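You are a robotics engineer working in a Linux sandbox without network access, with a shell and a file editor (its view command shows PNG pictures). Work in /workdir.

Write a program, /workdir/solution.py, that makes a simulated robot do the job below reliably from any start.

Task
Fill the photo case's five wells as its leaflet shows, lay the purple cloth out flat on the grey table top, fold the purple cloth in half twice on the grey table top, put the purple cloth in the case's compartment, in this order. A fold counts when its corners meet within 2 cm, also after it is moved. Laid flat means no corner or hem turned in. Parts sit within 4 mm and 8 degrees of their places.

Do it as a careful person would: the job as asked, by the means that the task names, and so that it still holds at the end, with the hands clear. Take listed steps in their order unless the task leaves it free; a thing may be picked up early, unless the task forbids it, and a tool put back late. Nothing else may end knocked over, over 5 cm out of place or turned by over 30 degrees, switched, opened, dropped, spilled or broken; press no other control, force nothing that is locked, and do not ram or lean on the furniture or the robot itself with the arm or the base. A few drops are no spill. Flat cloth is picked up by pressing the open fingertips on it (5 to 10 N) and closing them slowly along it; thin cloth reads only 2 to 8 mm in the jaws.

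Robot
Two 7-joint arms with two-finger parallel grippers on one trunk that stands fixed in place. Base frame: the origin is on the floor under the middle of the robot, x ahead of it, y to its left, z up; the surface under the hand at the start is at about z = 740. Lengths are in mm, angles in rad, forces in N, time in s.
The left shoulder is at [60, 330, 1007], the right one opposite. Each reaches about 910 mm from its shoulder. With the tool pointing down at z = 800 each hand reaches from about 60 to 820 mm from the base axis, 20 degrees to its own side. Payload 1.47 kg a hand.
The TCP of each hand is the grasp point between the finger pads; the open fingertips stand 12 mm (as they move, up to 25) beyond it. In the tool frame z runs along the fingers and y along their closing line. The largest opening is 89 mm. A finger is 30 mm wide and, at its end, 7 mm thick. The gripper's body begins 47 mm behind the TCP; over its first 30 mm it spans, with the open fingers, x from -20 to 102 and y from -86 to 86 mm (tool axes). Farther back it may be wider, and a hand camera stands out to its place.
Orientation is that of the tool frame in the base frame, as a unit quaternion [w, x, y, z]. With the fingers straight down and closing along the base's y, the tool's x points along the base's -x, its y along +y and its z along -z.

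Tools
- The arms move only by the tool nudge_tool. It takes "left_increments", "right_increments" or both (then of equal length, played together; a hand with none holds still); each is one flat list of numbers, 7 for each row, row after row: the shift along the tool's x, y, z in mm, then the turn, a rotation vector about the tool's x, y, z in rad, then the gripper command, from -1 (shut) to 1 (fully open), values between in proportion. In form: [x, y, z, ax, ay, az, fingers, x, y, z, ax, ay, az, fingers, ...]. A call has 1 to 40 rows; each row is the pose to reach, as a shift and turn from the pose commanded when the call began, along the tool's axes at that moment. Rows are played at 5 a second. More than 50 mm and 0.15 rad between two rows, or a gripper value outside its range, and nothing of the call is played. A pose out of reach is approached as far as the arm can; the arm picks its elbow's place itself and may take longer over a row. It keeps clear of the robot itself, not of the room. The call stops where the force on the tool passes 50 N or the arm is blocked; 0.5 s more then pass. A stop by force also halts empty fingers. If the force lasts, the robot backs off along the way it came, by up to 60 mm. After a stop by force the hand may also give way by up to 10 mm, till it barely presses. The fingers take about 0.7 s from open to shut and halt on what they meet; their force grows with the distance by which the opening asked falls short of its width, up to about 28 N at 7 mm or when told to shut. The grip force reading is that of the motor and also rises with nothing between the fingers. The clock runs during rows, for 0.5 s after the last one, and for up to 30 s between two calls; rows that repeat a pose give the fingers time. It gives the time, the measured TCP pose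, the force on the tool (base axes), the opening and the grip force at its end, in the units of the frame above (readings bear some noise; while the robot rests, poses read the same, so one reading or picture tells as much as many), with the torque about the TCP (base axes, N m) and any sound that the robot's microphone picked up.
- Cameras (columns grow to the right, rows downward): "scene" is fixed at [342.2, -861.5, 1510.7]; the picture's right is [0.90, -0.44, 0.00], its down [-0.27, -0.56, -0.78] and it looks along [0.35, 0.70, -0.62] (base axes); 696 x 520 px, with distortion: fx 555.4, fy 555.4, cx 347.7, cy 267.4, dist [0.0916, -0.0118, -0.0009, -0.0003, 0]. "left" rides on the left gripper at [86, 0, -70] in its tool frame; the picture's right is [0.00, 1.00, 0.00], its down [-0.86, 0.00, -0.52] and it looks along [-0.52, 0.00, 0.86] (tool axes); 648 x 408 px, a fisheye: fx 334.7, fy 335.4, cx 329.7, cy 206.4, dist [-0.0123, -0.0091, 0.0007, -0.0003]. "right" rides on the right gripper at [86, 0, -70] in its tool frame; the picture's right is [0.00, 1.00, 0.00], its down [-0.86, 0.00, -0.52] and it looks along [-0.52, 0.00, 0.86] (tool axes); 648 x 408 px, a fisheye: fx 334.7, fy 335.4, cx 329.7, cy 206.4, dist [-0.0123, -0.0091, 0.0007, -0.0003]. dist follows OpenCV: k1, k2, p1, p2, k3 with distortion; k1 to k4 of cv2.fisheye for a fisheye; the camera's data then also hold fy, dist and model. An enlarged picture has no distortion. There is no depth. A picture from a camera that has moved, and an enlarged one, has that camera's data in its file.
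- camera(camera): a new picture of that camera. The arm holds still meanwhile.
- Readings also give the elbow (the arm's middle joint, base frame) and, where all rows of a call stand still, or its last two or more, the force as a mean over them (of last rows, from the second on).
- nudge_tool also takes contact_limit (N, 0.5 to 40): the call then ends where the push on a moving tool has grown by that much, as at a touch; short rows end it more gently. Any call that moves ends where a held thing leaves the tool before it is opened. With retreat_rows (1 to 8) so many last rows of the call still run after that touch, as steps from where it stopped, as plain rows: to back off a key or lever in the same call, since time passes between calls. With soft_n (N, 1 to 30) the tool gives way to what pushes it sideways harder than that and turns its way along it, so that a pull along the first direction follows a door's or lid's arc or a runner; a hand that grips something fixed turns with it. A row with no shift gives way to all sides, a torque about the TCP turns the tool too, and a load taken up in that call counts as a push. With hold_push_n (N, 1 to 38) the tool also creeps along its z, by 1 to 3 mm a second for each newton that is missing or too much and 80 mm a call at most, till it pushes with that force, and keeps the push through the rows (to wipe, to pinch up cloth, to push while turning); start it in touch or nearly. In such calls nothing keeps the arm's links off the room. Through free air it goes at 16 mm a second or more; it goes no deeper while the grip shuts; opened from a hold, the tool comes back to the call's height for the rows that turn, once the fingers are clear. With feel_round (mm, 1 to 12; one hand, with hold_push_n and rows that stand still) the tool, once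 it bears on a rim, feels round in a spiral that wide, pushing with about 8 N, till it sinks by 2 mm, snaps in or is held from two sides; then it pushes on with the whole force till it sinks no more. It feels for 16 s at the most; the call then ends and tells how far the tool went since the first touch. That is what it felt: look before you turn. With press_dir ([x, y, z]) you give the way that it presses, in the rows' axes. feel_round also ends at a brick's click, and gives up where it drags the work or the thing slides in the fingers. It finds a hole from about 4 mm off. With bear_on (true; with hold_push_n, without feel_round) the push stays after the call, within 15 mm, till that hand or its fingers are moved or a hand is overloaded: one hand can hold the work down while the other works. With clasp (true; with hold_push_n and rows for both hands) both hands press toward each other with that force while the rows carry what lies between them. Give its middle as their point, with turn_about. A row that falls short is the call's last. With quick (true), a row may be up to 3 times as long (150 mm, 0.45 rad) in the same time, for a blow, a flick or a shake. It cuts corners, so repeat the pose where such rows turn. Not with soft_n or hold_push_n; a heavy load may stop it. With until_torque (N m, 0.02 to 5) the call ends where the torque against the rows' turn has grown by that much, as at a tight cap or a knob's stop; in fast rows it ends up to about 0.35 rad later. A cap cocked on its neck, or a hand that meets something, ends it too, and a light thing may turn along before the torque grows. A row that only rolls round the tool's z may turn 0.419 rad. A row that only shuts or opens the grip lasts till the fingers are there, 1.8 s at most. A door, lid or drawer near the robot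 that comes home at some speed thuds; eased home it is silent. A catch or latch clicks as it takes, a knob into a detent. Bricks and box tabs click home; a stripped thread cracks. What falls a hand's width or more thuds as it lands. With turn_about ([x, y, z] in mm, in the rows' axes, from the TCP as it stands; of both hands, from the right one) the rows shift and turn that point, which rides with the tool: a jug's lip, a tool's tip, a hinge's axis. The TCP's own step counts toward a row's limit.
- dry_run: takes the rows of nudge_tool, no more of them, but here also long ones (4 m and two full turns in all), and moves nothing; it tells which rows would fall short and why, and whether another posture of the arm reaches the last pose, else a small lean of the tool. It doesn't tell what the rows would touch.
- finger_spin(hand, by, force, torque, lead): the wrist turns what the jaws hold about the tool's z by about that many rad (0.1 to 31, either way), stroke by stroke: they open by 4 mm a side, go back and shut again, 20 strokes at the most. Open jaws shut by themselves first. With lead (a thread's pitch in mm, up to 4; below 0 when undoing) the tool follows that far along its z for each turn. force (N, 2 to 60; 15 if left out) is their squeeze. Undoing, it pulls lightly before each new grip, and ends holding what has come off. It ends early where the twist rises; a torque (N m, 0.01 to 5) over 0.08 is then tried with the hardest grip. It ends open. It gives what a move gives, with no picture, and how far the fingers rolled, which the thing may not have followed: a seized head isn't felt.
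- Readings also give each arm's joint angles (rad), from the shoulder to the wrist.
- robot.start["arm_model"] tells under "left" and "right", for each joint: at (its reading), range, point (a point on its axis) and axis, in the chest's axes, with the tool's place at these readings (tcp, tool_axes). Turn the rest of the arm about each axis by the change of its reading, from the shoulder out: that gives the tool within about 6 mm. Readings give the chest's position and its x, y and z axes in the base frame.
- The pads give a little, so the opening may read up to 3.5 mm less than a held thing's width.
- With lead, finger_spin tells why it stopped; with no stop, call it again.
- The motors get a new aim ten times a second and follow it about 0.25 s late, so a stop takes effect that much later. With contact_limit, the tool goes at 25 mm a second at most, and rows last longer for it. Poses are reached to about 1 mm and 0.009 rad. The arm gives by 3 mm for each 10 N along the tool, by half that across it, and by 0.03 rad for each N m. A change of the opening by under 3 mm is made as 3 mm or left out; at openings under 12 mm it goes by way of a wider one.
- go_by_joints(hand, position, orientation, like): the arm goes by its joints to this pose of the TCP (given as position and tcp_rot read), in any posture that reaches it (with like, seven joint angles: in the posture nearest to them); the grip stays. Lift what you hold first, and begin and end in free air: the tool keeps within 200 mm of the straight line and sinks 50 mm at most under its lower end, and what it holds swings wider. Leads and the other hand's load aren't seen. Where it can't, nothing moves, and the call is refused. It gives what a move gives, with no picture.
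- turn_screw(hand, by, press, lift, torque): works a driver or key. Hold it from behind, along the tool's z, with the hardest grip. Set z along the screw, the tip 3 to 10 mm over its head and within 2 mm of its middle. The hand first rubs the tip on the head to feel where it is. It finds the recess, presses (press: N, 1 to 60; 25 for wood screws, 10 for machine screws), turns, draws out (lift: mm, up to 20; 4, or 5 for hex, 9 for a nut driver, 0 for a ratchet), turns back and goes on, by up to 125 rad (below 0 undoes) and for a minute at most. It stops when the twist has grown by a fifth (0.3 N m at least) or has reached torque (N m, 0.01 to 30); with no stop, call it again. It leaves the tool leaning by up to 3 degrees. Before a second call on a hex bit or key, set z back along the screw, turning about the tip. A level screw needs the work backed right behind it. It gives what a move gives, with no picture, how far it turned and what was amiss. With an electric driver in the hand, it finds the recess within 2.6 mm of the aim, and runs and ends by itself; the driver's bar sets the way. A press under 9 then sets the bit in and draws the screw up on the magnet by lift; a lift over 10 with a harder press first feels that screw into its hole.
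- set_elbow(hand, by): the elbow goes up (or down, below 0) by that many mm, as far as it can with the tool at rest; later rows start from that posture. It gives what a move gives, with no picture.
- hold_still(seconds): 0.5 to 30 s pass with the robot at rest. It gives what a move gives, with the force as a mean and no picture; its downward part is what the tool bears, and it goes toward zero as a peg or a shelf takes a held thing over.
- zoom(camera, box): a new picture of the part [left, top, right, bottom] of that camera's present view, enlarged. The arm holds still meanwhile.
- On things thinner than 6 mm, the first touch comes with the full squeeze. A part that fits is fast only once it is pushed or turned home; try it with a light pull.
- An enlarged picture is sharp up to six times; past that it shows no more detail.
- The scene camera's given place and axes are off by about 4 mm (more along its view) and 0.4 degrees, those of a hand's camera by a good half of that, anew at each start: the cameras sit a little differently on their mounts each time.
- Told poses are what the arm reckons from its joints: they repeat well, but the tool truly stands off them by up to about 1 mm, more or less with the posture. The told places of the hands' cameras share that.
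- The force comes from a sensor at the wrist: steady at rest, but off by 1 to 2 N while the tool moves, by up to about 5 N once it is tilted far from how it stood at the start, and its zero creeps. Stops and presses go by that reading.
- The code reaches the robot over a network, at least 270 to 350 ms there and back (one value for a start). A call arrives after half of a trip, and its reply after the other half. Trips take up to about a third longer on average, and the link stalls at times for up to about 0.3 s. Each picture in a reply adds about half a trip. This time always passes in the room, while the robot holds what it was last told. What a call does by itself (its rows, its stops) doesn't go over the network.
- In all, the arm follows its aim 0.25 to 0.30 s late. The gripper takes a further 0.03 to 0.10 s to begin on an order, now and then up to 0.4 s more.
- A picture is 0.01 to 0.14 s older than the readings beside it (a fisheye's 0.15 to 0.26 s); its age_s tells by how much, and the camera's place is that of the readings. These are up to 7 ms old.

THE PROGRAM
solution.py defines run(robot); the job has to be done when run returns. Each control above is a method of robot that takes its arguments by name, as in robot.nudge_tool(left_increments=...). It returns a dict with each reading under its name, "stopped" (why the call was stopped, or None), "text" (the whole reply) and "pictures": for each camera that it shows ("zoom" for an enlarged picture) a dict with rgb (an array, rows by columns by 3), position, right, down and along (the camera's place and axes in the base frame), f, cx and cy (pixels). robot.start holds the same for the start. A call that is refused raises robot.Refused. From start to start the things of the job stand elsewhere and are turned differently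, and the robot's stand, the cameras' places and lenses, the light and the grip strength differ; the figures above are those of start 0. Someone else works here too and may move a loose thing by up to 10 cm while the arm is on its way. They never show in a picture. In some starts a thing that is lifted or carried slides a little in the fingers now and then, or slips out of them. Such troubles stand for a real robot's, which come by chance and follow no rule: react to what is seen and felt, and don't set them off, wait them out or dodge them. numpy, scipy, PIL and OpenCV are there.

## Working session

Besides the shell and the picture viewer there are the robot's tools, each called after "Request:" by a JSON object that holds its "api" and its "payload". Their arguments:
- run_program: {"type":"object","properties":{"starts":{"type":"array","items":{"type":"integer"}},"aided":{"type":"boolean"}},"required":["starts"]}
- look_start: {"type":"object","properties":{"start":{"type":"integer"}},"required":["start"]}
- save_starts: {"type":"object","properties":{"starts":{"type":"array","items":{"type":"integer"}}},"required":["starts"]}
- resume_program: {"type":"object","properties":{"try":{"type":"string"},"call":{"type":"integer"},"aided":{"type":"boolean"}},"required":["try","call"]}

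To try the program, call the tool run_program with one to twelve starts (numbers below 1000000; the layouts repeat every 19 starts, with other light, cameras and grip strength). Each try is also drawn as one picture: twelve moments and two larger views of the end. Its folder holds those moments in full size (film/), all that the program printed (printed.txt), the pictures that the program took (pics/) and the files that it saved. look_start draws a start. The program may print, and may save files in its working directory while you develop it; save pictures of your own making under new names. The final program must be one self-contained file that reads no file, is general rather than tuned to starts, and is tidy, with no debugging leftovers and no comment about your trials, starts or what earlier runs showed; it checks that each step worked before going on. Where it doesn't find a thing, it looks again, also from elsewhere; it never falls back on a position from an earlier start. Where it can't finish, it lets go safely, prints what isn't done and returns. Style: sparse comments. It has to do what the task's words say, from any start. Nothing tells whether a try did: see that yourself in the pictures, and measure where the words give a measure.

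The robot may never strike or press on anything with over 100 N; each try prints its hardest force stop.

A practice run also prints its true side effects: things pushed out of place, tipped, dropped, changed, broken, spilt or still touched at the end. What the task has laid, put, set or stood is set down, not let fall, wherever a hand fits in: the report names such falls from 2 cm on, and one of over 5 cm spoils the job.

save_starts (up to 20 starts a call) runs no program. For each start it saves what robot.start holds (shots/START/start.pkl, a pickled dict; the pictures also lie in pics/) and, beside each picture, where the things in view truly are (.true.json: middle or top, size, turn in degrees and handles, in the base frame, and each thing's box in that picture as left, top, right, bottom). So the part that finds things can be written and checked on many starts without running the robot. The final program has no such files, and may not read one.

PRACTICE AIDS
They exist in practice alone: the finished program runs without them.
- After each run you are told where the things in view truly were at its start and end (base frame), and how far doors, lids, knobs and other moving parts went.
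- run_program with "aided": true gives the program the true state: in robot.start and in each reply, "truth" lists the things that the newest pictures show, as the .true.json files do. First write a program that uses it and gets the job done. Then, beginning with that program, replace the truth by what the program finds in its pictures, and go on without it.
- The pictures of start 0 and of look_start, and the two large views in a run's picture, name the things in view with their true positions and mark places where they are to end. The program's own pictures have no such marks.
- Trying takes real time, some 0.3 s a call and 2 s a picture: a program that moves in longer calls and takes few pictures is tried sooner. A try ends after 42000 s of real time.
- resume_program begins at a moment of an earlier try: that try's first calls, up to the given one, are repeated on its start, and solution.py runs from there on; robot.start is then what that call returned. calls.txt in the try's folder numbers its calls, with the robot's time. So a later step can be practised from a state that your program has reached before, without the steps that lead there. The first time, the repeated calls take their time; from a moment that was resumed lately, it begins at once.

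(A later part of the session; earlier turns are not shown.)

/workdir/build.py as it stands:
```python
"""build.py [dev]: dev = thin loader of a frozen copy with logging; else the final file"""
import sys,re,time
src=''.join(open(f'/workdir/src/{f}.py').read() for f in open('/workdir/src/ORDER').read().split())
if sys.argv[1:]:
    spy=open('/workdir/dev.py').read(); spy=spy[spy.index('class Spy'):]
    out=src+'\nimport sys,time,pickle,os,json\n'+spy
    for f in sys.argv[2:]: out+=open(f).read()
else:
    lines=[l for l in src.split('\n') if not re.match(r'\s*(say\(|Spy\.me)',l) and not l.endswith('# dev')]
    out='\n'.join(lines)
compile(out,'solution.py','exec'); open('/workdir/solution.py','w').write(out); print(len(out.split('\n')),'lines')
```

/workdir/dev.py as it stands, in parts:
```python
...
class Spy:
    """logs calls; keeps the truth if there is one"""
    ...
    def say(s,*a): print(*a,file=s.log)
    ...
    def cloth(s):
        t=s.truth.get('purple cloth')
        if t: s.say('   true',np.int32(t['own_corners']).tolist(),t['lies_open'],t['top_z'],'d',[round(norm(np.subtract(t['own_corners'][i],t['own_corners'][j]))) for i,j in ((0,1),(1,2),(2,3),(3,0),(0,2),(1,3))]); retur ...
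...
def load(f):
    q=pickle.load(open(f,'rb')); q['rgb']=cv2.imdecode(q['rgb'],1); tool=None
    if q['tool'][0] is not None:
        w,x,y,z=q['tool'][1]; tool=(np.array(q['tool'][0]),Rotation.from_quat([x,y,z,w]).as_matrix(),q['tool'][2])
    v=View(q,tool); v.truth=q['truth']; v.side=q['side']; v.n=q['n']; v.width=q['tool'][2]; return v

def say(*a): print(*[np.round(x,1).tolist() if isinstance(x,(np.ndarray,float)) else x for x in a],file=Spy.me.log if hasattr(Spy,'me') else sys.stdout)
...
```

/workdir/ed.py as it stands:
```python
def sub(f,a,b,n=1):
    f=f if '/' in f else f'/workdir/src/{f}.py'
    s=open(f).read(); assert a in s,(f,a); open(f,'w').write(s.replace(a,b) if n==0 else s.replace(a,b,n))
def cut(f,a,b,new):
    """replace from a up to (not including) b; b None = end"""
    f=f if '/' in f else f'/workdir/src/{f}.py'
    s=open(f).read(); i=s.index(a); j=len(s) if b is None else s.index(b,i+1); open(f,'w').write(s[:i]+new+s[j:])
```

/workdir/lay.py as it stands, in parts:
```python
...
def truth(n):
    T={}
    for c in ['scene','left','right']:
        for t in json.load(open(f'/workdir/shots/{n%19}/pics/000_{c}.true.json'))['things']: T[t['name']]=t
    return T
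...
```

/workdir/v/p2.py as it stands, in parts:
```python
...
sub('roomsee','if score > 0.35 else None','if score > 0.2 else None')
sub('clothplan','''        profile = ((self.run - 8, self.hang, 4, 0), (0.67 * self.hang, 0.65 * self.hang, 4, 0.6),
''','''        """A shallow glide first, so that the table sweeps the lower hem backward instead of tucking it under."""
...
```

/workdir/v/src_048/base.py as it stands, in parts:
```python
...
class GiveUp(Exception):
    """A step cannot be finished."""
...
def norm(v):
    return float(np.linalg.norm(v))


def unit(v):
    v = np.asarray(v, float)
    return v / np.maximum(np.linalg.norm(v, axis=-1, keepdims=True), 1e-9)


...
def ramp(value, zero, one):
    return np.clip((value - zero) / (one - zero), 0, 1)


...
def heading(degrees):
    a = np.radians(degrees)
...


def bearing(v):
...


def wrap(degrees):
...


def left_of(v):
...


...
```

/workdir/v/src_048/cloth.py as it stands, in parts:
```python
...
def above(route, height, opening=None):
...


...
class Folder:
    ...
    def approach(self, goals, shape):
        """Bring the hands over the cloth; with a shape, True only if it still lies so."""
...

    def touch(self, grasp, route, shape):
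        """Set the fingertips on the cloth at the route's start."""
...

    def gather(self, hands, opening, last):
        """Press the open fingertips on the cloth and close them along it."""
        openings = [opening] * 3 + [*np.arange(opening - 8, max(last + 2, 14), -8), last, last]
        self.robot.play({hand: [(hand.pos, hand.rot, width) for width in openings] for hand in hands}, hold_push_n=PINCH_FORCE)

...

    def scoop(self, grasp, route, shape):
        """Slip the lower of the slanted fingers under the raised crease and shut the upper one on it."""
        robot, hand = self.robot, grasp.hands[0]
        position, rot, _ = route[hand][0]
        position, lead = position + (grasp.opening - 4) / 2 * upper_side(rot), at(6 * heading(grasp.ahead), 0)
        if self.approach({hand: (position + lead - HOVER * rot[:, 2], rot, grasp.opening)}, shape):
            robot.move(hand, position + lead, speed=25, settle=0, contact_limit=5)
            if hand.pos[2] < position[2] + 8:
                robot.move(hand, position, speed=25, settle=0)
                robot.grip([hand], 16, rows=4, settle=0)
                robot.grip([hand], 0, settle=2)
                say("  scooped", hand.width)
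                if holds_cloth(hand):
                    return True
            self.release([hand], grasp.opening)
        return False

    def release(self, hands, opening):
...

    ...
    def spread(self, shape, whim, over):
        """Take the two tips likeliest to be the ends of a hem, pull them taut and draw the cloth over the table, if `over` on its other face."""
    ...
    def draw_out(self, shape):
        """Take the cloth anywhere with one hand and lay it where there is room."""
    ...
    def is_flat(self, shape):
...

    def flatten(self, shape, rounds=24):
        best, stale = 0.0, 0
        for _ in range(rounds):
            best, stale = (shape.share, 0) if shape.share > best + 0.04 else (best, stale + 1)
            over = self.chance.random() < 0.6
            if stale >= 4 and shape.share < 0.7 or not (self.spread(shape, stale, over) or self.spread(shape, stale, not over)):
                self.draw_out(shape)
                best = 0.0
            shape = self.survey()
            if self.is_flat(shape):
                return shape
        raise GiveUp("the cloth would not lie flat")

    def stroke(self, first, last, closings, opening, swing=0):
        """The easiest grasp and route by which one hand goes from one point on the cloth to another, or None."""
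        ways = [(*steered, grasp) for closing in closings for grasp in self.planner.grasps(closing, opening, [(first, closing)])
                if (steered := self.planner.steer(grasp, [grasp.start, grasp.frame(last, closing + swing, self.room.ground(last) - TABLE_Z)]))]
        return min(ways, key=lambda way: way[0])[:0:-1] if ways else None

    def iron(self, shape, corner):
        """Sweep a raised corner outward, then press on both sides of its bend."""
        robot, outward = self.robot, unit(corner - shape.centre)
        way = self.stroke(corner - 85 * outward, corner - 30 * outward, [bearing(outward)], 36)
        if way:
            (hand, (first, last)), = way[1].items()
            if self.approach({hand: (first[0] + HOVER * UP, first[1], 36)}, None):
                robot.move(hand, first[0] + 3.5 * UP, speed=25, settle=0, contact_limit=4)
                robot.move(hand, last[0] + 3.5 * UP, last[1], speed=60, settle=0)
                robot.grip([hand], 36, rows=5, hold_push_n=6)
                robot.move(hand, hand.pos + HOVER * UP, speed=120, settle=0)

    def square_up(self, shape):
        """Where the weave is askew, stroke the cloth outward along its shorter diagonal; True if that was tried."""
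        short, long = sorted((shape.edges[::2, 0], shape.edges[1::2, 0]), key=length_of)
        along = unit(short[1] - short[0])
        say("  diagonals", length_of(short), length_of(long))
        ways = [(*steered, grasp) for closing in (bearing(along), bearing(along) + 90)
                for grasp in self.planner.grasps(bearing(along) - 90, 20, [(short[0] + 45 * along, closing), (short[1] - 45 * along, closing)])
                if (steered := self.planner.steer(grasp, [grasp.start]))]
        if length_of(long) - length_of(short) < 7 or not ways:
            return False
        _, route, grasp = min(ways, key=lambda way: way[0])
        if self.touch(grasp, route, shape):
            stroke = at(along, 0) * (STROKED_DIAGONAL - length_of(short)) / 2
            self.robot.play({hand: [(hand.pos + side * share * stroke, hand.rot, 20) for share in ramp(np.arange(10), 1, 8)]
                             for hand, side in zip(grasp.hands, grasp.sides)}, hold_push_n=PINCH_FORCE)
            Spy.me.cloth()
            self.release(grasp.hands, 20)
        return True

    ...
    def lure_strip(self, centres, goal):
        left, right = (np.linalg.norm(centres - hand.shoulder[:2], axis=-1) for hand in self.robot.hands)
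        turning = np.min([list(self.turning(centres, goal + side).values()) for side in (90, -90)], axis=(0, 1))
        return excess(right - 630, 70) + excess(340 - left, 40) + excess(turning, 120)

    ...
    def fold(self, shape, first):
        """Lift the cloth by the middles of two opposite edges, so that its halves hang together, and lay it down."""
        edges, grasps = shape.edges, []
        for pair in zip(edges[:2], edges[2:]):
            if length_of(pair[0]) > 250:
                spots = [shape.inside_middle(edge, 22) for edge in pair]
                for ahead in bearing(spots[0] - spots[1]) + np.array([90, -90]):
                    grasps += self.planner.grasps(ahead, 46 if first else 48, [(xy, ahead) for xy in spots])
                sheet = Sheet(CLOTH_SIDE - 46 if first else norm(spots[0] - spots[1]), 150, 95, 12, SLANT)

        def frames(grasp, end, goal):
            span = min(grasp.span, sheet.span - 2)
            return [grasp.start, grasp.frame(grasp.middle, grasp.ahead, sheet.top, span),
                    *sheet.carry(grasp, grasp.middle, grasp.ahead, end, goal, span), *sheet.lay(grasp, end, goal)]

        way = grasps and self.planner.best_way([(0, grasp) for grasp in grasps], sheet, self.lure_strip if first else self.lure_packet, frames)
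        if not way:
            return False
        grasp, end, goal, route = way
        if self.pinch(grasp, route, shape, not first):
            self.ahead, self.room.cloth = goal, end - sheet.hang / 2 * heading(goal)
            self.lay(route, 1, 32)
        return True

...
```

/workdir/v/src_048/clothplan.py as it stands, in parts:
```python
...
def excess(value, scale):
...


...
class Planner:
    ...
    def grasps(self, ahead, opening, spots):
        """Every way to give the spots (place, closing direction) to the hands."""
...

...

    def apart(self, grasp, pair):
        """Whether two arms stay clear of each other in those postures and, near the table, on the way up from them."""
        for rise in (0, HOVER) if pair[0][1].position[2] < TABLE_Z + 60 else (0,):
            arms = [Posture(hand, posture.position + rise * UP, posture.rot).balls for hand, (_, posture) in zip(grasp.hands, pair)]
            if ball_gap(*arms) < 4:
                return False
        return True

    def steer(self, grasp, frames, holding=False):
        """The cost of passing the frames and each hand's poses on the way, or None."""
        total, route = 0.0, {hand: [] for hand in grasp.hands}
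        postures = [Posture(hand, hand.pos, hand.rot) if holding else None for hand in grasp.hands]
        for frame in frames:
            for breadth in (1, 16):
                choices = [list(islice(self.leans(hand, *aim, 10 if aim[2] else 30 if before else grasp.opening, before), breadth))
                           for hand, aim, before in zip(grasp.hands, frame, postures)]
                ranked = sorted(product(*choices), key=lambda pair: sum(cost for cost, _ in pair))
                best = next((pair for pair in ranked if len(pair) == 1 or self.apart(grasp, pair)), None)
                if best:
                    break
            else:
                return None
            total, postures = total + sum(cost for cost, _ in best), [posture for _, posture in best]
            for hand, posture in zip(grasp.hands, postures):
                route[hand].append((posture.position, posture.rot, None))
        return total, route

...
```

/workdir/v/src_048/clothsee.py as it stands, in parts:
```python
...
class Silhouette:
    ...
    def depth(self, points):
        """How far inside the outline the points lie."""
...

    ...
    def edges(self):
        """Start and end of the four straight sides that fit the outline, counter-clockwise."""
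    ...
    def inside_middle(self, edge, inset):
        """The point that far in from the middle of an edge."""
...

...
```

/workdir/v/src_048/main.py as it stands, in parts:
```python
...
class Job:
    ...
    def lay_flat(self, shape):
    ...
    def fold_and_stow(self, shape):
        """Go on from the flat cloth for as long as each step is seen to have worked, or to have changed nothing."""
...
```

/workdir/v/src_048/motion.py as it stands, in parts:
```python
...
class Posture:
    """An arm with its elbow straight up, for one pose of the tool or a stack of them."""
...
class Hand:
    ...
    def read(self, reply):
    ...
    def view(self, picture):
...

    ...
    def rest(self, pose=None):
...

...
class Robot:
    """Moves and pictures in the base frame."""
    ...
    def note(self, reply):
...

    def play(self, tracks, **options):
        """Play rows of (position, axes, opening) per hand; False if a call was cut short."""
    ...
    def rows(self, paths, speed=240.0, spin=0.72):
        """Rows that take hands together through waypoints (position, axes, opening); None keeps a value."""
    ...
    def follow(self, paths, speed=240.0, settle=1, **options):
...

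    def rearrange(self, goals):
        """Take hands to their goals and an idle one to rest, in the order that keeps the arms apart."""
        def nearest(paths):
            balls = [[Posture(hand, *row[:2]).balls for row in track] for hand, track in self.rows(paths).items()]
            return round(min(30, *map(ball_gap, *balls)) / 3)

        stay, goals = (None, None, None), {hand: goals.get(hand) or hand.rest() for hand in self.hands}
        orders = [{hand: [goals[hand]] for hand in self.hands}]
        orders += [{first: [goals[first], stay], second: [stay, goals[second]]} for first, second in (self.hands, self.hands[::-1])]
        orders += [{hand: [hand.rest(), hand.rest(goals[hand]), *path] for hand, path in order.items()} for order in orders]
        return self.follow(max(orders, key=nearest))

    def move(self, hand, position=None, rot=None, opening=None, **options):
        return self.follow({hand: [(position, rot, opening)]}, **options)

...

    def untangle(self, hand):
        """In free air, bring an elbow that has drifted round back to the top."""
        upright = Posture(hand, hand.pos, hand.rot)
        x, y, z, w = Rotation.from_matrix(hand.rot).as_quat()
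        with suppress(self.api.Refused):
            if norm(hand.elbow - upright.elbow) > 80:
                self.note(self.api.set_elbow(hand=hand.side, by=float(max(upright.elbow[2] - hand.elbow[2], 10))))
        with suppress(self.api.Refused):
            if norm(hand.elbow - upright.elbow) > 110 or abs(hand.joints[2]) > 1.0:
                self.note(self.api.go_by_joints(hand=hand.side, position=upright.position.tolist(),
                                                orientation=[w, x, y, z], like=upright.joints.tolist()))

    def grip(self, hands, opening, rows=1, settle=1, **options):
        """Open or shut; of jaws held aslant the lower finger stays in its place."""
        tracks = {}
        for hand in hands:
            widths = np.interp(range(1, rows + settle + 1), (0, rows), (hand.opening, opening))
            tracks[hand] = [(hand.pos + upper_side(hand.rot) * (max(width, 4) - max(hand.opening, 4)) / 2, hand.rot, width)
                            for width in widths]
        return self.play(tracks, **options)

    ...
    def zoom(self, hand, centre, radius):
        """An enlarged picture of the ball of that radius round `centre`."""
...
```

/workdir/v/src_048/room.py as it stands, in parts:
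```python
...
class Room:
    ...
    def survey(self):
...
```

View /workdir/v/a.png

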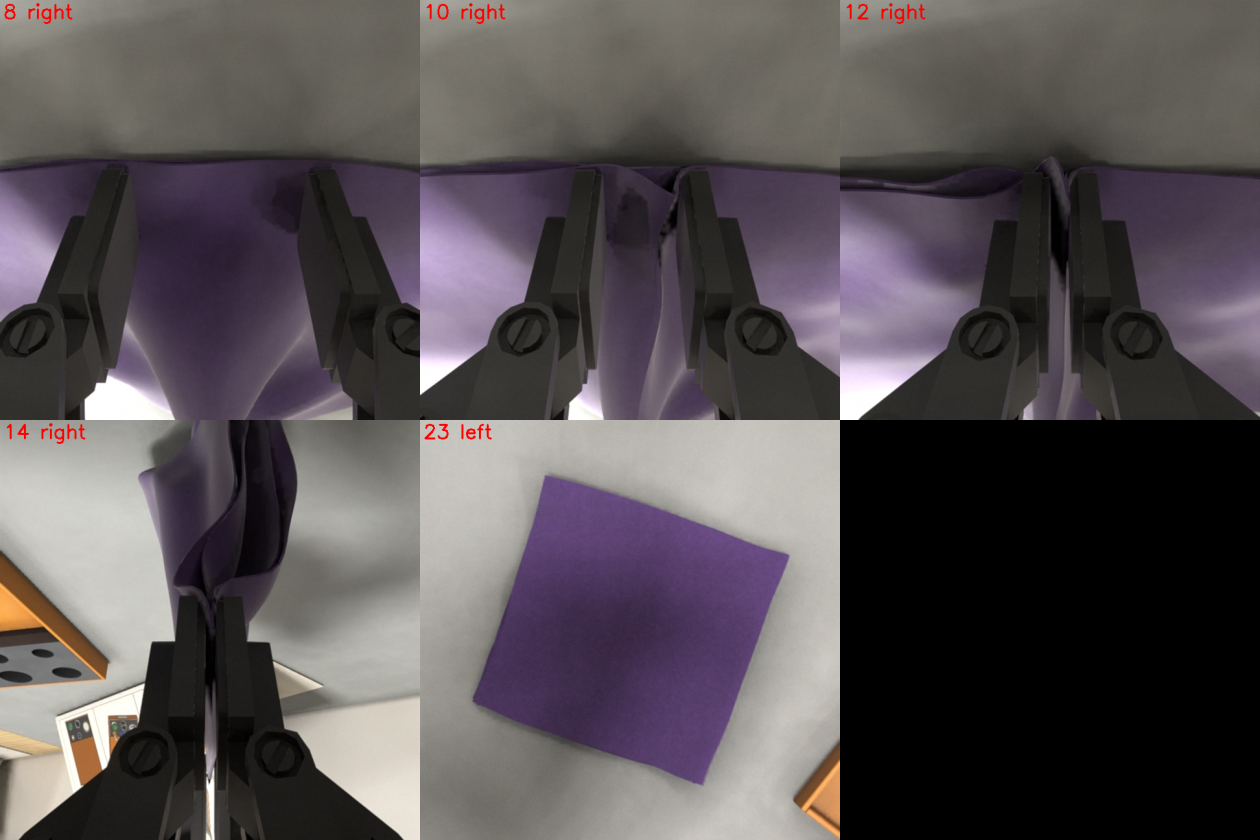

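```bash
cd /workdir; cat fake.py fk.sh; cat > v/map2.py <<'E'
exec(open('/workdir/dev.py').read())
class A: pass
a=A(); a.start=pickle.load(open('/workdir/v/start72.pkl','rb')); b=Robot(a); room=Room(b)
room.table=Box([600,0],0,900,1300); room.case=Box([900,-500],0,336,216,766); P=Planner(b,room)
for x in (330,380,430,480,530,580,630):
    print('x',x)
    for y in (0,70,140,210,280):
        s=''
        for g in range(-90,90,15):
            c=np.array([x,y]); n=heading(g); best=9
            for gr in P.grasps(g+90,48,[(c-68*n,g+90),(c+63*n,g+90)]):
                t={h:q[0] for h,q in zip(gr.hands,gr.start)}
                if unit(t[b.left]-t[b.right])[:2]@left_of(unit(c))<-0.45: continue
                r=P.steer(gr,[gr.start])
                if r: best=min(best,r[0])
            s+=f'{best:5.1f}' if best<9 else '    .'
        print(f'  y{y:4d}',s)
E
time python3 v/map2.py
```

```text
"""offline planner test with a fake robot and synthetic cloth"""
exec(open("/workdir/lay.py").read().split("if _"+"_name")[0])
import time
class Poly:
    """a view that shows a purple polygon"""
    def __init__(s,pts): s.p=np.array(pts,float)
    def tone(s,P):
        inside=Prism(s.p,0).gap(P)<0
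        return np.where(inside[...,None],[0.3,-0.5,-0.5],[0,0,0])
def setup(n):
    T=truth(n)
    class Api: start=pickle.load(open(f'/workdir/shots/{n}/start.pkl','rb'))
    b=Robot(Api); room=Room(b)
    room.table=Box(T['grey table top']['top'],0,797,920); c=T['orange photo case']
    room.case=Box(c['centre'],bearing(np.subtract(T["case's compartment"]['top'],c['centre'])),336,216,766)
    for k,t in T.items():
        if 'leaflet' in k: room.leaflet=Box(t['centre'],t['yaw'],*t['size'][:2],1010)
    for k,y in zip(KINDS,(-70,-35,0,35,70)): room.parts[k]=Part(k,at(room.case.point([-90,y]),752+k.height/2),UP)
    return b,room
class F(Folder):
    def pinch(s,grasp,route,shape=None,closing=0): s.got=(grasp,route); return False
    scoop=touch=pinch
def spy(f):
    old=f.planner.best_way
    def bw(*a,**k): f.way=old(*a,**k); return f.way
    f.planner.best_way=bw
def sil(box): return Silhouette(Poly(box.corners()),box.centre,742)
if __name__=='__main__':
  for n in map(int,sys.argv[1:]):
    b,room=setup(n); f=F(b,room); spy(f); print('== layout',n,'comp',room.compartment().centre.round(),round(room.case.yaw)); t=time.time()
    box=Box(truth(n)['purple cloth']['centre'],20,190,170)
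    for i in range(2):
        if not f.spread(sil(box),0,i>0): print('NO SPREAD'); break
        box=Box(f.way[1]-150*heading(f.way[2]),f.way[2],340,340)
    for sg in (1,-1):
        if not f.square_up(Silhouette(Poly(box.corners()+sg*8*np.outer([1,1,-1,-1],box.axes[0])),box.centre,742)): print('NO SQUARE')
    if not f.fold(sil(box),True): print('NO FOLD1'); continue
    box=Box(f.way[1]-70*heading(f.way[2]),f.way[2],168,340)
    if not f.fold(sil(box),False): print('NO FOLD2'); continue
    box=Box(f.way[1]-70*heading(f.way[2]),f.way[2],165,168); f.ahead=f.way[2]
    b.rearrange=lambda g:0; room.look_for_case=lambda:0
    if not f.stow(sil(box)): print('NO STOW')
    print('  %.1fs'%(time.time()-t))
cat /tmp/f1.txt /tmp/f2.txt | grep -v diagonals | sed 's/\.0\b//g; s/, /,/g' | awk '/^==/{n=0} {n++; if(n==2||n==3){if($1!="way")print; next} print}' | cut -c1-170
x 330
  y   0   0.0  0.0  0.6  0.6  0.0  0.3  0.3  0.3  0.0  0.6  0.6  0.0
  y  70   0.0  0.0  0.0  0.6  0.1  0.0  0.3  0.3  0.0  0.4  0.6  0.0
  y 140   0.0  0.0  0.0  0.6  0.6  0.0  0.3  0.3  0.3  0.1  0.6  0.1
  y 210   0.0  0.0  0.0  0.6  0.9  0.9  0.9  0.5  0.3  0.3  0.6  0.3
  y 280   0.0  0.0  0.1  0.6  0.6  0.9    .  0.5  0.5  0.3  0.6  0.6
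x 380
  y   0   0.0  0.0  0.1  0.6  0.0  0.3  0.3  0.3  0.0  0.6  0.1  0.0
  y  70   0.0  0.0  0.0  0.6  0.6  0.3  0.3  0.3  0.3  0.6  0.4  0.0
  y 140   0.0  0.0  0.0  0.0  0.6  0.0  0.3  0.3  0.3  0.3  0.6  0.0
  y 210   0.0  0.0  0.0  0.0  0.6  0.6  0.3  0.4  0.3  0.3  0.6  0.0
  y 280   0.0  0.0  0.0  0.0  0.0    .    .  0.5  0.5  0.3  0.6  0.1
x 430
  y   0   0.0  0.0  0.0  0.6  0.4  0.3  0.3  0.3  0.4  0.6  0.0  0.0
  y  70   0.0  0.0  0.0  0.6  0.6  0.3  0.3  0.3  0.3  0.6  0.1  0.0
  y 140   0.0  0.0  0.0  0.0  0.6  0.4  0.3  0.3  0.3  0.6  0.6  0.0
  y 210   0.0  0.0  0.0  0.0  0.1    .  0.5  0.5  0.3  0.3  0.6  0.0
  y 280   0.0  0.0  0.0  0.0    .    .    .  0.5  0.5  0.3  0.6  0.0
x 480
  y   0   0.0  0.0  0.0  0.6  0.6  0.3  0.5  0.3  0.6  0.6  0.0  0.0
  y  70   0.0  0.0  0.0  0.1  0.6  0.3  0.3  0.3  0.3  0.6  0.0  0.0
  y 140   0.0  0.0  0.0  0.0  0.6    .  0.3  0.5  0.3  0.6  0.3  0.0
  y 210   0.0  0.0  0.0  0.0  0.1    .  0.5  0.5  0.3  0.6  0.6  0.0
  y 280   0.0  0.0  0.3    .    .    .    .  0.5  0.5  0.4  0.6  0.0
x 530
  y   0   0.0  0.0  0.0  0.3  0.6  0.3  0.5  0.3  0.6  0.3  0.0  0.0
  y  70   0.0  0.0  0.0  0.0  0.6  0.3  0.5  0.3  0.3  0.6  0.0  0.0
  y 140   0.0  0.0  0.0  0.0    .    .  0.4  0.5  0.3  0.6  0.1  0.0
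  y 210   0.0  0.0  0.0    .    .    .  0.6  0.5  0.3  0.6  0.4  0.0
  y 280   0.3  0.3    .    .    .    .    .  0.5  0.5  0.6  0.6  0.0
x 580
  y   0   0.0  0.0  0.0  0.1  0.6  0.3  0.6  0.3  0.6  0.1  0.0  0.0
  y  70   0.0  0.0  0.0  0.0    .  0.3  0.6  0.5  0.6  0.6  0.0  0.0
  y 140   0.0  0.0  0.0  0.0  0.6    .  0.9  0.5  0.3  0.6  0.0  0.0
  y 210   0.0  0.3    .    .    .    .  0.9  0.5  0.3  0.6  0.1  0.0
  y 280   0.6  1.1    .    .    .    .  0.9  0.6  0.5  0.9  0.6  0.3
x 630
  y   0   0.0  0.0  0.0  0.1    .  0.3  1.3  0.3    .  0.1  0.0  0.0
  y  70   0.0  0.0  0.0  0.0    .    .  1.0  0.6  0.9  0.6  0.0  0.0
  y 140   0.0  0.3    .    .    .    .  1.0  0.5  0.6  0.6  0.0  0.0
  y 210   0.6  1.2    .    .    .    .  1.0  0.6  0.6  0.9  0.3  0.3
  y 280   1.0    .    .    .    .    .  1.2  0.9  0.6  0.9  0.6  0.6
real	3m4.976s
user	3m0.726s
sys	0m0.178s
```

```bash
cd /workdir && cat > v/p53.py <<'E'
from ed import *
cut('cloth','    def gather(self','    def scoop(self','''    def gather(self, hands, opening, pinning=()):
        """Press the open fingertips on the cloth and close them along it, but for those that only pin it."""
        openings = [opening] * 3 + [*np.arange(opening - 8, 14, -8), 0, 0]
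        self.robot.play({hand: [(hand.pos, hand.rot, opening if hand in pinning else width) for width in openings] for hand in hands},
                        hold_push_n=PINCH_FORCE)

    def pinch(self, grasp, route, shape=None, double=False):
        """Pinch the cloth up and try the hold. Raising the crease first makes both layers arch at the open edge."""
        robot, opening = self.robot, grasp.opening
        if self.touch(grasp, route, shape):
            self.gather(route, opening, grasp.hands[:double])
            if double:
                edge, crease = grasp.hands
                robot.move(crease, crease.pos + 35 * UP + 4 * unit(edge.pos - crease.pos), speed=60)
                self.gather([edge], opening)
            say("  pinched", [hand.width for hand in route])
            Spy.me.cloth()
            if all(map(holds_cloth, route)) and robot.follow(above(route, 35 if double else 18), speed=90) and all(map(holds_cloth, route)):
                say("  lifted", [hand.width for hand in route])
                if not double or grasp.hands[0].width > THIN_RIDGE:
                    return True
            self.unpinch(grasp, route, double)
        return False

    def unpinch(self, grasp, route, smooth):
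        self.robot.follow(above(route, 3), speed=25, settle=0, contact_limit=5)
        if smooth:
            self.robot.play({hand: [(hand.pos, hand.rot, width) for width in grasp.opening * ramp(np.arange(10), 3, 8)] for hand in route},
                            hold_push_n=PINCH_FORCE)
        self.release(grasp.hands, grasp.opening)

''')
sub('cloth','''                spots = [shape.inside_middle(edge, 22) for edge in pair]
''','''                pair = sorted(pair, key=lambda edge: edge[0] @ heading(self.ahead))
                spots = [shape.inside_middle(edge, inset) for edge, inset in zip(pair, (22, 22) if first else (24, 20))]
''')
sub('cloth','edge[0] @ heading(self.ahead)','edge.mean(0) @ heading(self.ahead)')
sub('cloth','''        return excess(right - 630, 70) + excess(340 - left, 40) + excess(turning, 120)''',
'''        in_line = ramp(abs(wrap(2 * goal + 56)), 90, 50)
        return excess(right - 630 + 50 * in_line, 70) + excess(340 - left, 40) + excess(turning, 120)''')
cut('cloth','    def flatten(self','    def stroke(self','''    def flatten(self, shape, rounds=24):
        """Lay the cloth anew until it is flat. A corner that stroking does not open is tucked under, so the cloth is turned over."""
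        best, stale, over = 0.0, 0, False
        for _ in range(rounds):
            best, stale = (shape.share, 0) if shape.share > best + 0.04 else (best, stale + 1)
            if stale >= 4 and shape.share < 0.7 or not (self.spread(shape, stale, over) or self.spread(shape, stale, not over)):
                self.draw_out(shape)
                best = 0.0
            shape, reached = self.survey(), True
            if shape.share > 0.9 and (over or not self.is_flat(shape)):
                corners = [corner for corner in shape.edges[:, 0] if over or shape.depth(corner) < -8]
                say("IRON", [corner.round().tolist() for corner in corners], shape.depth(shape.edges[:, 0]))
                reached = all([self.iron(shape, corner) for corner in corners])
                shape = self.survey() if corners else shape
            if self.is_flat(shape):
                return shape
            tucked = reached and shape.depth(shape.edges[:, 0]).min() < -10
            over = shape.share > 0.85 and self.chance.random() < (0.8 if tucked else 0.15)
        raise GiveUp("the cloth would not lie flat")

''')
cut('cloth','    def iron(self','    def square_up(self','''    def iron(self, shape, corner):
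        """Sweep a raised corner outward, then press on both sides of its bend; False if it is out of reach."""
        robot, outward = self.robot, unit(corner - shape.centre)
        way = self.stroke(corner - 85 * outward, corner - 30 * outward, [bearing(outward)], 36)
        say("  iron", bool(way))
        if way:
            (hand, (first, last)), = way[1].items()
            if self.approach({hand: (first[0] + HOVER * UP, first[1], 36)}, None):
                robot.move(hand, first[0] + 3.5 * UP, speed=25, settle=0, contact_limit=4)
                robot.move(hand, last[0] + 3.5 * UP, last[1], speed=60, settle=0)
                robot.grip([hand], 36, rows=5, hold_push_n=6)
                robot.move(hand, hand.pos + HOVER * UP, speed=120, settle=0)
                Spy.me.cloth()
        return bool(way)

''')
sub('clothplan','''        for frame in frames:
            for breadth''','''        for frame in frames:
            if len(frame) == 2 and self.crossed(grasp, frame):
                return None
            for breadth''')
sub('clothplan','''    def apart(self, grasp, pair):''','''    def crossed(self, grasp, frame):
        first, second = (tip[:2] for tip, *_ in frame)
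        return unit(first - second) @ left_of(unit(first + second)) * np.sign(grasp.hands[0].shoulder[1]) < -0.6

    def apart(self, grasp, pair):''')
cut('motion','    def rearrange(self','    def move(self','''    def rearrange(self, goals, again=True):
        """Take hands to their goals and an idle one to rest, in the order that keeps the arms apart."""
        def nearest(paths):
            balls = [[Posture(hand, *row[:2]).balls for row in track] for hand, track in self.rows(paths).items()]
            return round(min(30, *map(ball_gap, *balls)) / 3)

        stay, goals = (None, None, None), {hand: goals.get(hand) or hand.rest() for hand in self.hands}
        orders = [{hand: [goals[hand]] for hand in self.hands}]
        orders += [{first: [goals[first], stay], second: [stay, goals[second]]} for first, second in (self.hands, self.hands[::-1])]
        orders += [{hand: [hand.rest(), hand.rest(goals[hand]), *path] for hand, path in order.items()} for order in orders]
        if self.follow(max(orders, key=nearest)):
            return True
        say("  REARRANGE FAILED")
        for hand in 2 * self.hands:
            if again and norm(hand.pos - hand.rest()[0]) > 20:
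                self.move(hand, at(hand.pos, max(hand.pos[2], TABLE_Z + 180)))
                self.swing_to(hand, *hand.rest()[:2])
        return again and self.rearrange(goals, False)

''')
cut('motion','    def untangle(self','    def grip(self','''    def swing_to(self, hand, position, rot):
        """Go by the joints to that pose with the elbow up, if there is a way."""
        x, y, z, w = Rotation.from_matrix(rot).as_quat()
        with suppress(self.api.Refused):
            self.note(self.api.go_by_joints(hand=hand.side, position=position.tolist(), orientation=[w, x, y, z],
                                            like=Posture(hand, position, rot).joints.tolist()))

    def untangle(self, hand):
        """In free air, bring an elbow that has drifted round back to the top."""
        upright = Posture(hand, hand.pos, hand.rot)
        with suppress(self.api.Refused):
            if norm(hand.elbow - upright.elbow) > 80:
                self.note(self.api.set_elbow(hand=hand.side, by=float(max(upright.elbow[2] - hand.elbow[2], 10))))
        if norm(hand.elbow - upright.elbow) > 110 or abs(hand.joints[2]) > 1.0:
            self.swing_to(hand, upright.position, upright.rot)

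''')
E
PYTHONPATH=. python3 v/p53.py; nproc; (OMP_NUM_THREADS=1 python3 fake.py 0 1 2 3 4 5 6 7 8 9 > /tmp/f1.txt 2>&1 & OMP_NUM_THREADS=1 python3 fake.py 10 11 12 13 14 15 16 17 18 > /tmp/f2.txt 2>&1; wait); sh fk.sh | sed 's/\[\[.*//' | cut -c1-110
```

```text
2
== layout 0 comp [ 617. -127.] 6
  neat same
  way 3.3 [('l',[427,402],435),('r',[350,114],255)] -15 -> [680,180] 345 
  neat OVER
  way 1.9 [('l',[574,362],75),('r',[497,75],255)] 165 -> [380,155] 195 
  way 3.8 [('r',[389,157],-165),('l',[510,190],-165)] -75 -> [500,80] 300 
  stow 0.3 right -60 
  32.6s
== layout 1 comp [ 627. -297.] -8
  neat same
  way 3.4 [('l',[334,269],270),('r',[334,-29],270)] 0 -> [695,35] 345 
  neat OVER
  way 1.4 [('l',[589,217],75),('r',[512,-70],255)] 165 -> [440,45] 180 
  way 4 [('l',[450,45],360),('r',[574,45],180)] 270 -> [575,-75] 285 
  stow 0.3 right -75 
  34.2s
== layout 2 comp [ 535. -250.] 9
  neat same
  way 2.2 [('l',[554,311],210),('r',[295,161],210)] -60 -> [575,-25] 300 
  neat OVER
  way 1.2 [('l',[426,234],-60),('r',[574,-24],-60)] 30 -> [530,80] 15 
  way 3.1 [('l',[404,46],15),('r',[525,79],-165)] -75 -> [485,-40] 285 
  stow 0 right -75 
  36.2s
== layout 3 comp [503. -14.] 64
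  neat same
NO SPREAD
NO SQUARE
  way 3.1 [('l',[724,392],75),('r',[647,105],-105)] -15 -> [440,185] 330 
  way 9.1 [('l',[327,250],150),('r',[435,188],150)] 60 -> [380,185] 300 
  stow 1.2 right -60 
  46.3s
== layout 4 comp [ 576. -157.] -3
  neat same
  way 1.8 [('r',[517,-0],240),('l',[666,259],240)] 150 -> [290,230] 165 
  neat OVER
  way 1.8 [('r',[396,48],-105),('l',[473,335],-105)] -195 -> [305,195] 165 
  way 5.3 [('r',[431,161],-195),('l',[310,194],-195)] -105 -> [515,55] 285 
  stow 0.2 right -75 
  39.1s
== layout 5 comp [372. -53.] 100
  neat same
  way 6.5 [('l',[379,414],450),('r',[379,116],450)] 0 -> [680,265] 0 
  neat OVER
  way 1.5 [('r',[382,265],180),('l',[678,265],180)] 270 -> [425,130] 285 
  way 5.1 [('l',[391,256],-75),('r',[424,135],105)] 15 -> [380,165] 300 
  stow 2.4 left -60 
  49.5s
== layout 6 comp [ 568. -209.] -14
  neat same
  way 2.3 [('l',[334,354],450),('r',[334,56],270)] 0 -> [665,110] 345 
  neat OVER
  way 1.8 [('l',[559,292],255),('r',[482,5],255)] 165 -> [335,170] 165 
  way 4.4 [('l',[344,168],345),('r',[465,135],165)] 255 -> [515,20] 285 
  stow 0.5 right -75 
  39.5s
== layout 7 comp [485. -70.] 44
  neat same
  way 6.9 [('r',[366,119],180),('l',[664,119],180)] 90 -> [290,270] 180 
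  neat OVER
  way 1.7 [('r',[440,122],-90),('l',[440,418],90)] 0 -> [455,115] 315 
  way 4.9 [('r',[448,122],135),('l',[360,210],-45)] 45 -> [380,120] 300 
  stow 0.2 right -60 
  36.1s
== layout 8 comp [ 507. -162.] 179
  neat same
  way 3 [('l',[494,405],420),('r',[344,146],240)] -30 -> [680,125] 330 
  neat OVER
  way 1.7 [('r',[476,71],-120),('l',[624,329],-300)] -210 -> [350,145] 180 
  way 3.1 [('l',[360,145],360),('r',[484,145],180)] 270 -> [455,50] 285 
  stow 0.1 right -75 
  33.2s
== layout 9 comp [ 479. -286.] 16
  neat same
  way 2.3 [('l',[509,261],210),('r',[250,111],210)] -60 -> [485,-85] 285 
  neat OVER
  way 0.7 [('l',[408,203],-75),('r',[485,-84],-75)] 15 -> [470,35] 15 
  way 2.4 [('l',[344,1],15),('r',[465,34],-165)] -75 -> [410,-40] 285 
  stow 0 right -75 
  29.4s
== layout 10 comp [588. -97.] 93
  neat same
  way 5.4 [('l',[394,359],450),('r',[394,61],450)] 0 -> [695,210] 0 
  neat OVER
  way 1.4 [('r',[397,210],180),('l',[693,210],180)] 270 -> [440,65] 270 
  way 3.9 [('r',[440,75],90),('l',[440,199],-90)] 0 -> [515,115] 300 
  stow 4.4 left -60 
  34.8s
== layout 11 comp [ 544. -153.] 22
  neat same
  way 2.5 [('l',[539,371],210),('r',[280,221],210)] -60 -> [515,10] 285 
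  neat OVER
  way 1.5 [('l',[438,298],105),('r',[515,11],285)] 195 -> [350,120] 195 
  way 3 [('r',[359,122],-165),('l',[480,155],-165)] -75 -> [455,50] 285 
  stow 0 right -75 
  39.6s
== layout 12 comp [ 633. -222.] 3
  neat same
  way 1.8 [('l',[513,359],405),('r',[301,147],225)] -45 -> [635,70] 330 
  neat OVER
  way 1.1 [('r',[431,16],-120),('l',[579,274],-120)] -30 -> [560,85] 0 
  way 4.3 [('l',[430,85],360),('r',[554,85],180)] 270 -> [575,-15] 285 
  stow 0.1 right -75 
  34.2s
== layout 13 comp [ 493. -184.] -4
  neat same
  way 1.7 [('r',[485,-22],225),('l',[697,190],225)] 135 -> [290,200] 165 
  neat OVER
  way 1.5 [('r',[396,18],-105),('l',[473,305],-285)] -195 -> [350,135] 180 
  way 3 [('r',[480,135],-180),('l',[356,135],0)] -90 -> [485,25] 270 
  stow 0 right -90 
  35.8s
== layout 14 comp [ 472. -239.] -1
  neat same
  way 1.9 [('l',[509,346],390),('r',[250,196],210)] -60 -> [530,10] 300 
  neat OVER
  way 1.3 [('l',[381,269],120),('r',[529,11],300)] 210 -> [380,70] 195 
  way 2.7 [('l',[389,72],15),('r',[510,105],-165)] -75 -> [455,-25] 270 
  stow 0 right -90 
  39.9s
== layout 15 comp [ 410. -112.] 163
  neat same
  way 1.9 [('r',[592,-5],240),('l',[741,254],240)] 150 -> [290,245] 165 
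  neat OVER
  way 1.6 [('r',[396,63],-105),('l',[473,350],75)] -15 -> [470,110] 285 
  way 5.8 [('r',[468,119],-75),('l',[435,240],-75)] 15 -> [380,120] 285 
  stow 0.5 right -75 
  38.3s
== layout 16 comp [561. -71.] 84
  neat same
  way 5.7 [('l',[379,399],450),('r',[379,101],450)] 0 -> [680,250] 0 
  neat OVER
  way 1.9 [('r',[382,250],180),('l',[678,250],180)] 270 -> [485,95] 270 
  way 5.2 [('r',[485,105],90),('l',[485,229],-90)] 0 -> [440,155] 300 
  stow 2.4 right -60 
  35.3s
== layout 17 comp [612. -88.] 12
  neat same
  way 3.4 [('l',[294,365],105),('r',[371,77],-75)] 15 -> [620,185] 330 
  neat OVER
  way 1.7 [('r',[416,131],-120),('l',[564,389],60)] -30 -> [485,55] 285 
  way 3.5 [('l',[451,181],-75),('r',[484,60],105)] 15 -> [500,110] 315 
  stow 0.6 right -45 
  34.3s
== layout 18 comp [ 615. -196.] 9
  neat same
  way 4.3 [('l',[472,347],435),('r',[395,59],255)] -15 -> [725,125] 345 
  neat OVER
  way 1.5 [('l',[619,307],75),('r',[542,20],255)] 165 -> [395,105] 180 
  way 3.5 [('l',[405,104],360),('r',[529,104],180)] 270 -> [545,10] 285 
  stow 0.1 right -75 
  33.8s
```

```bash
cd /workdir && cat > v/x_loop.py <<'E'

Spy.cap=90*60
_work0=Job.work
def _work(self):
    x=Spy.me; f=self.folder
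    _work0(self); say('SUCCESS')
    while 1:
        say('PHASE again'); f.draw_out(f.survey())
        self.fold_and_stow(self.lay_flat(f.survey()))
        if self.done==5: say('SUCCESS')
Job.work=_work
_survey0=Folder.survey
def _survey(self,z=TABLE_Z+2,yaw=180):
    s=_survey0(self,z,yaw); x=Spy.me; C=np.array(x.truth['purple cloth']['own_corners'])
    hand=self.robot.left if norm(self.robot.left.pos-s.view.tool[0])<1 else self.robot.right
    if z>TABLE_Z+3:
        done=[]
        for c in C:
            if all(norm(c-d)>60 for d in done): done.append(c); self.robot.zoom(hand,c,60)
    return s
Folder.survey=_survey
E
python3 build.py dev v/x_loop.py
```

```text
2187 lines
```

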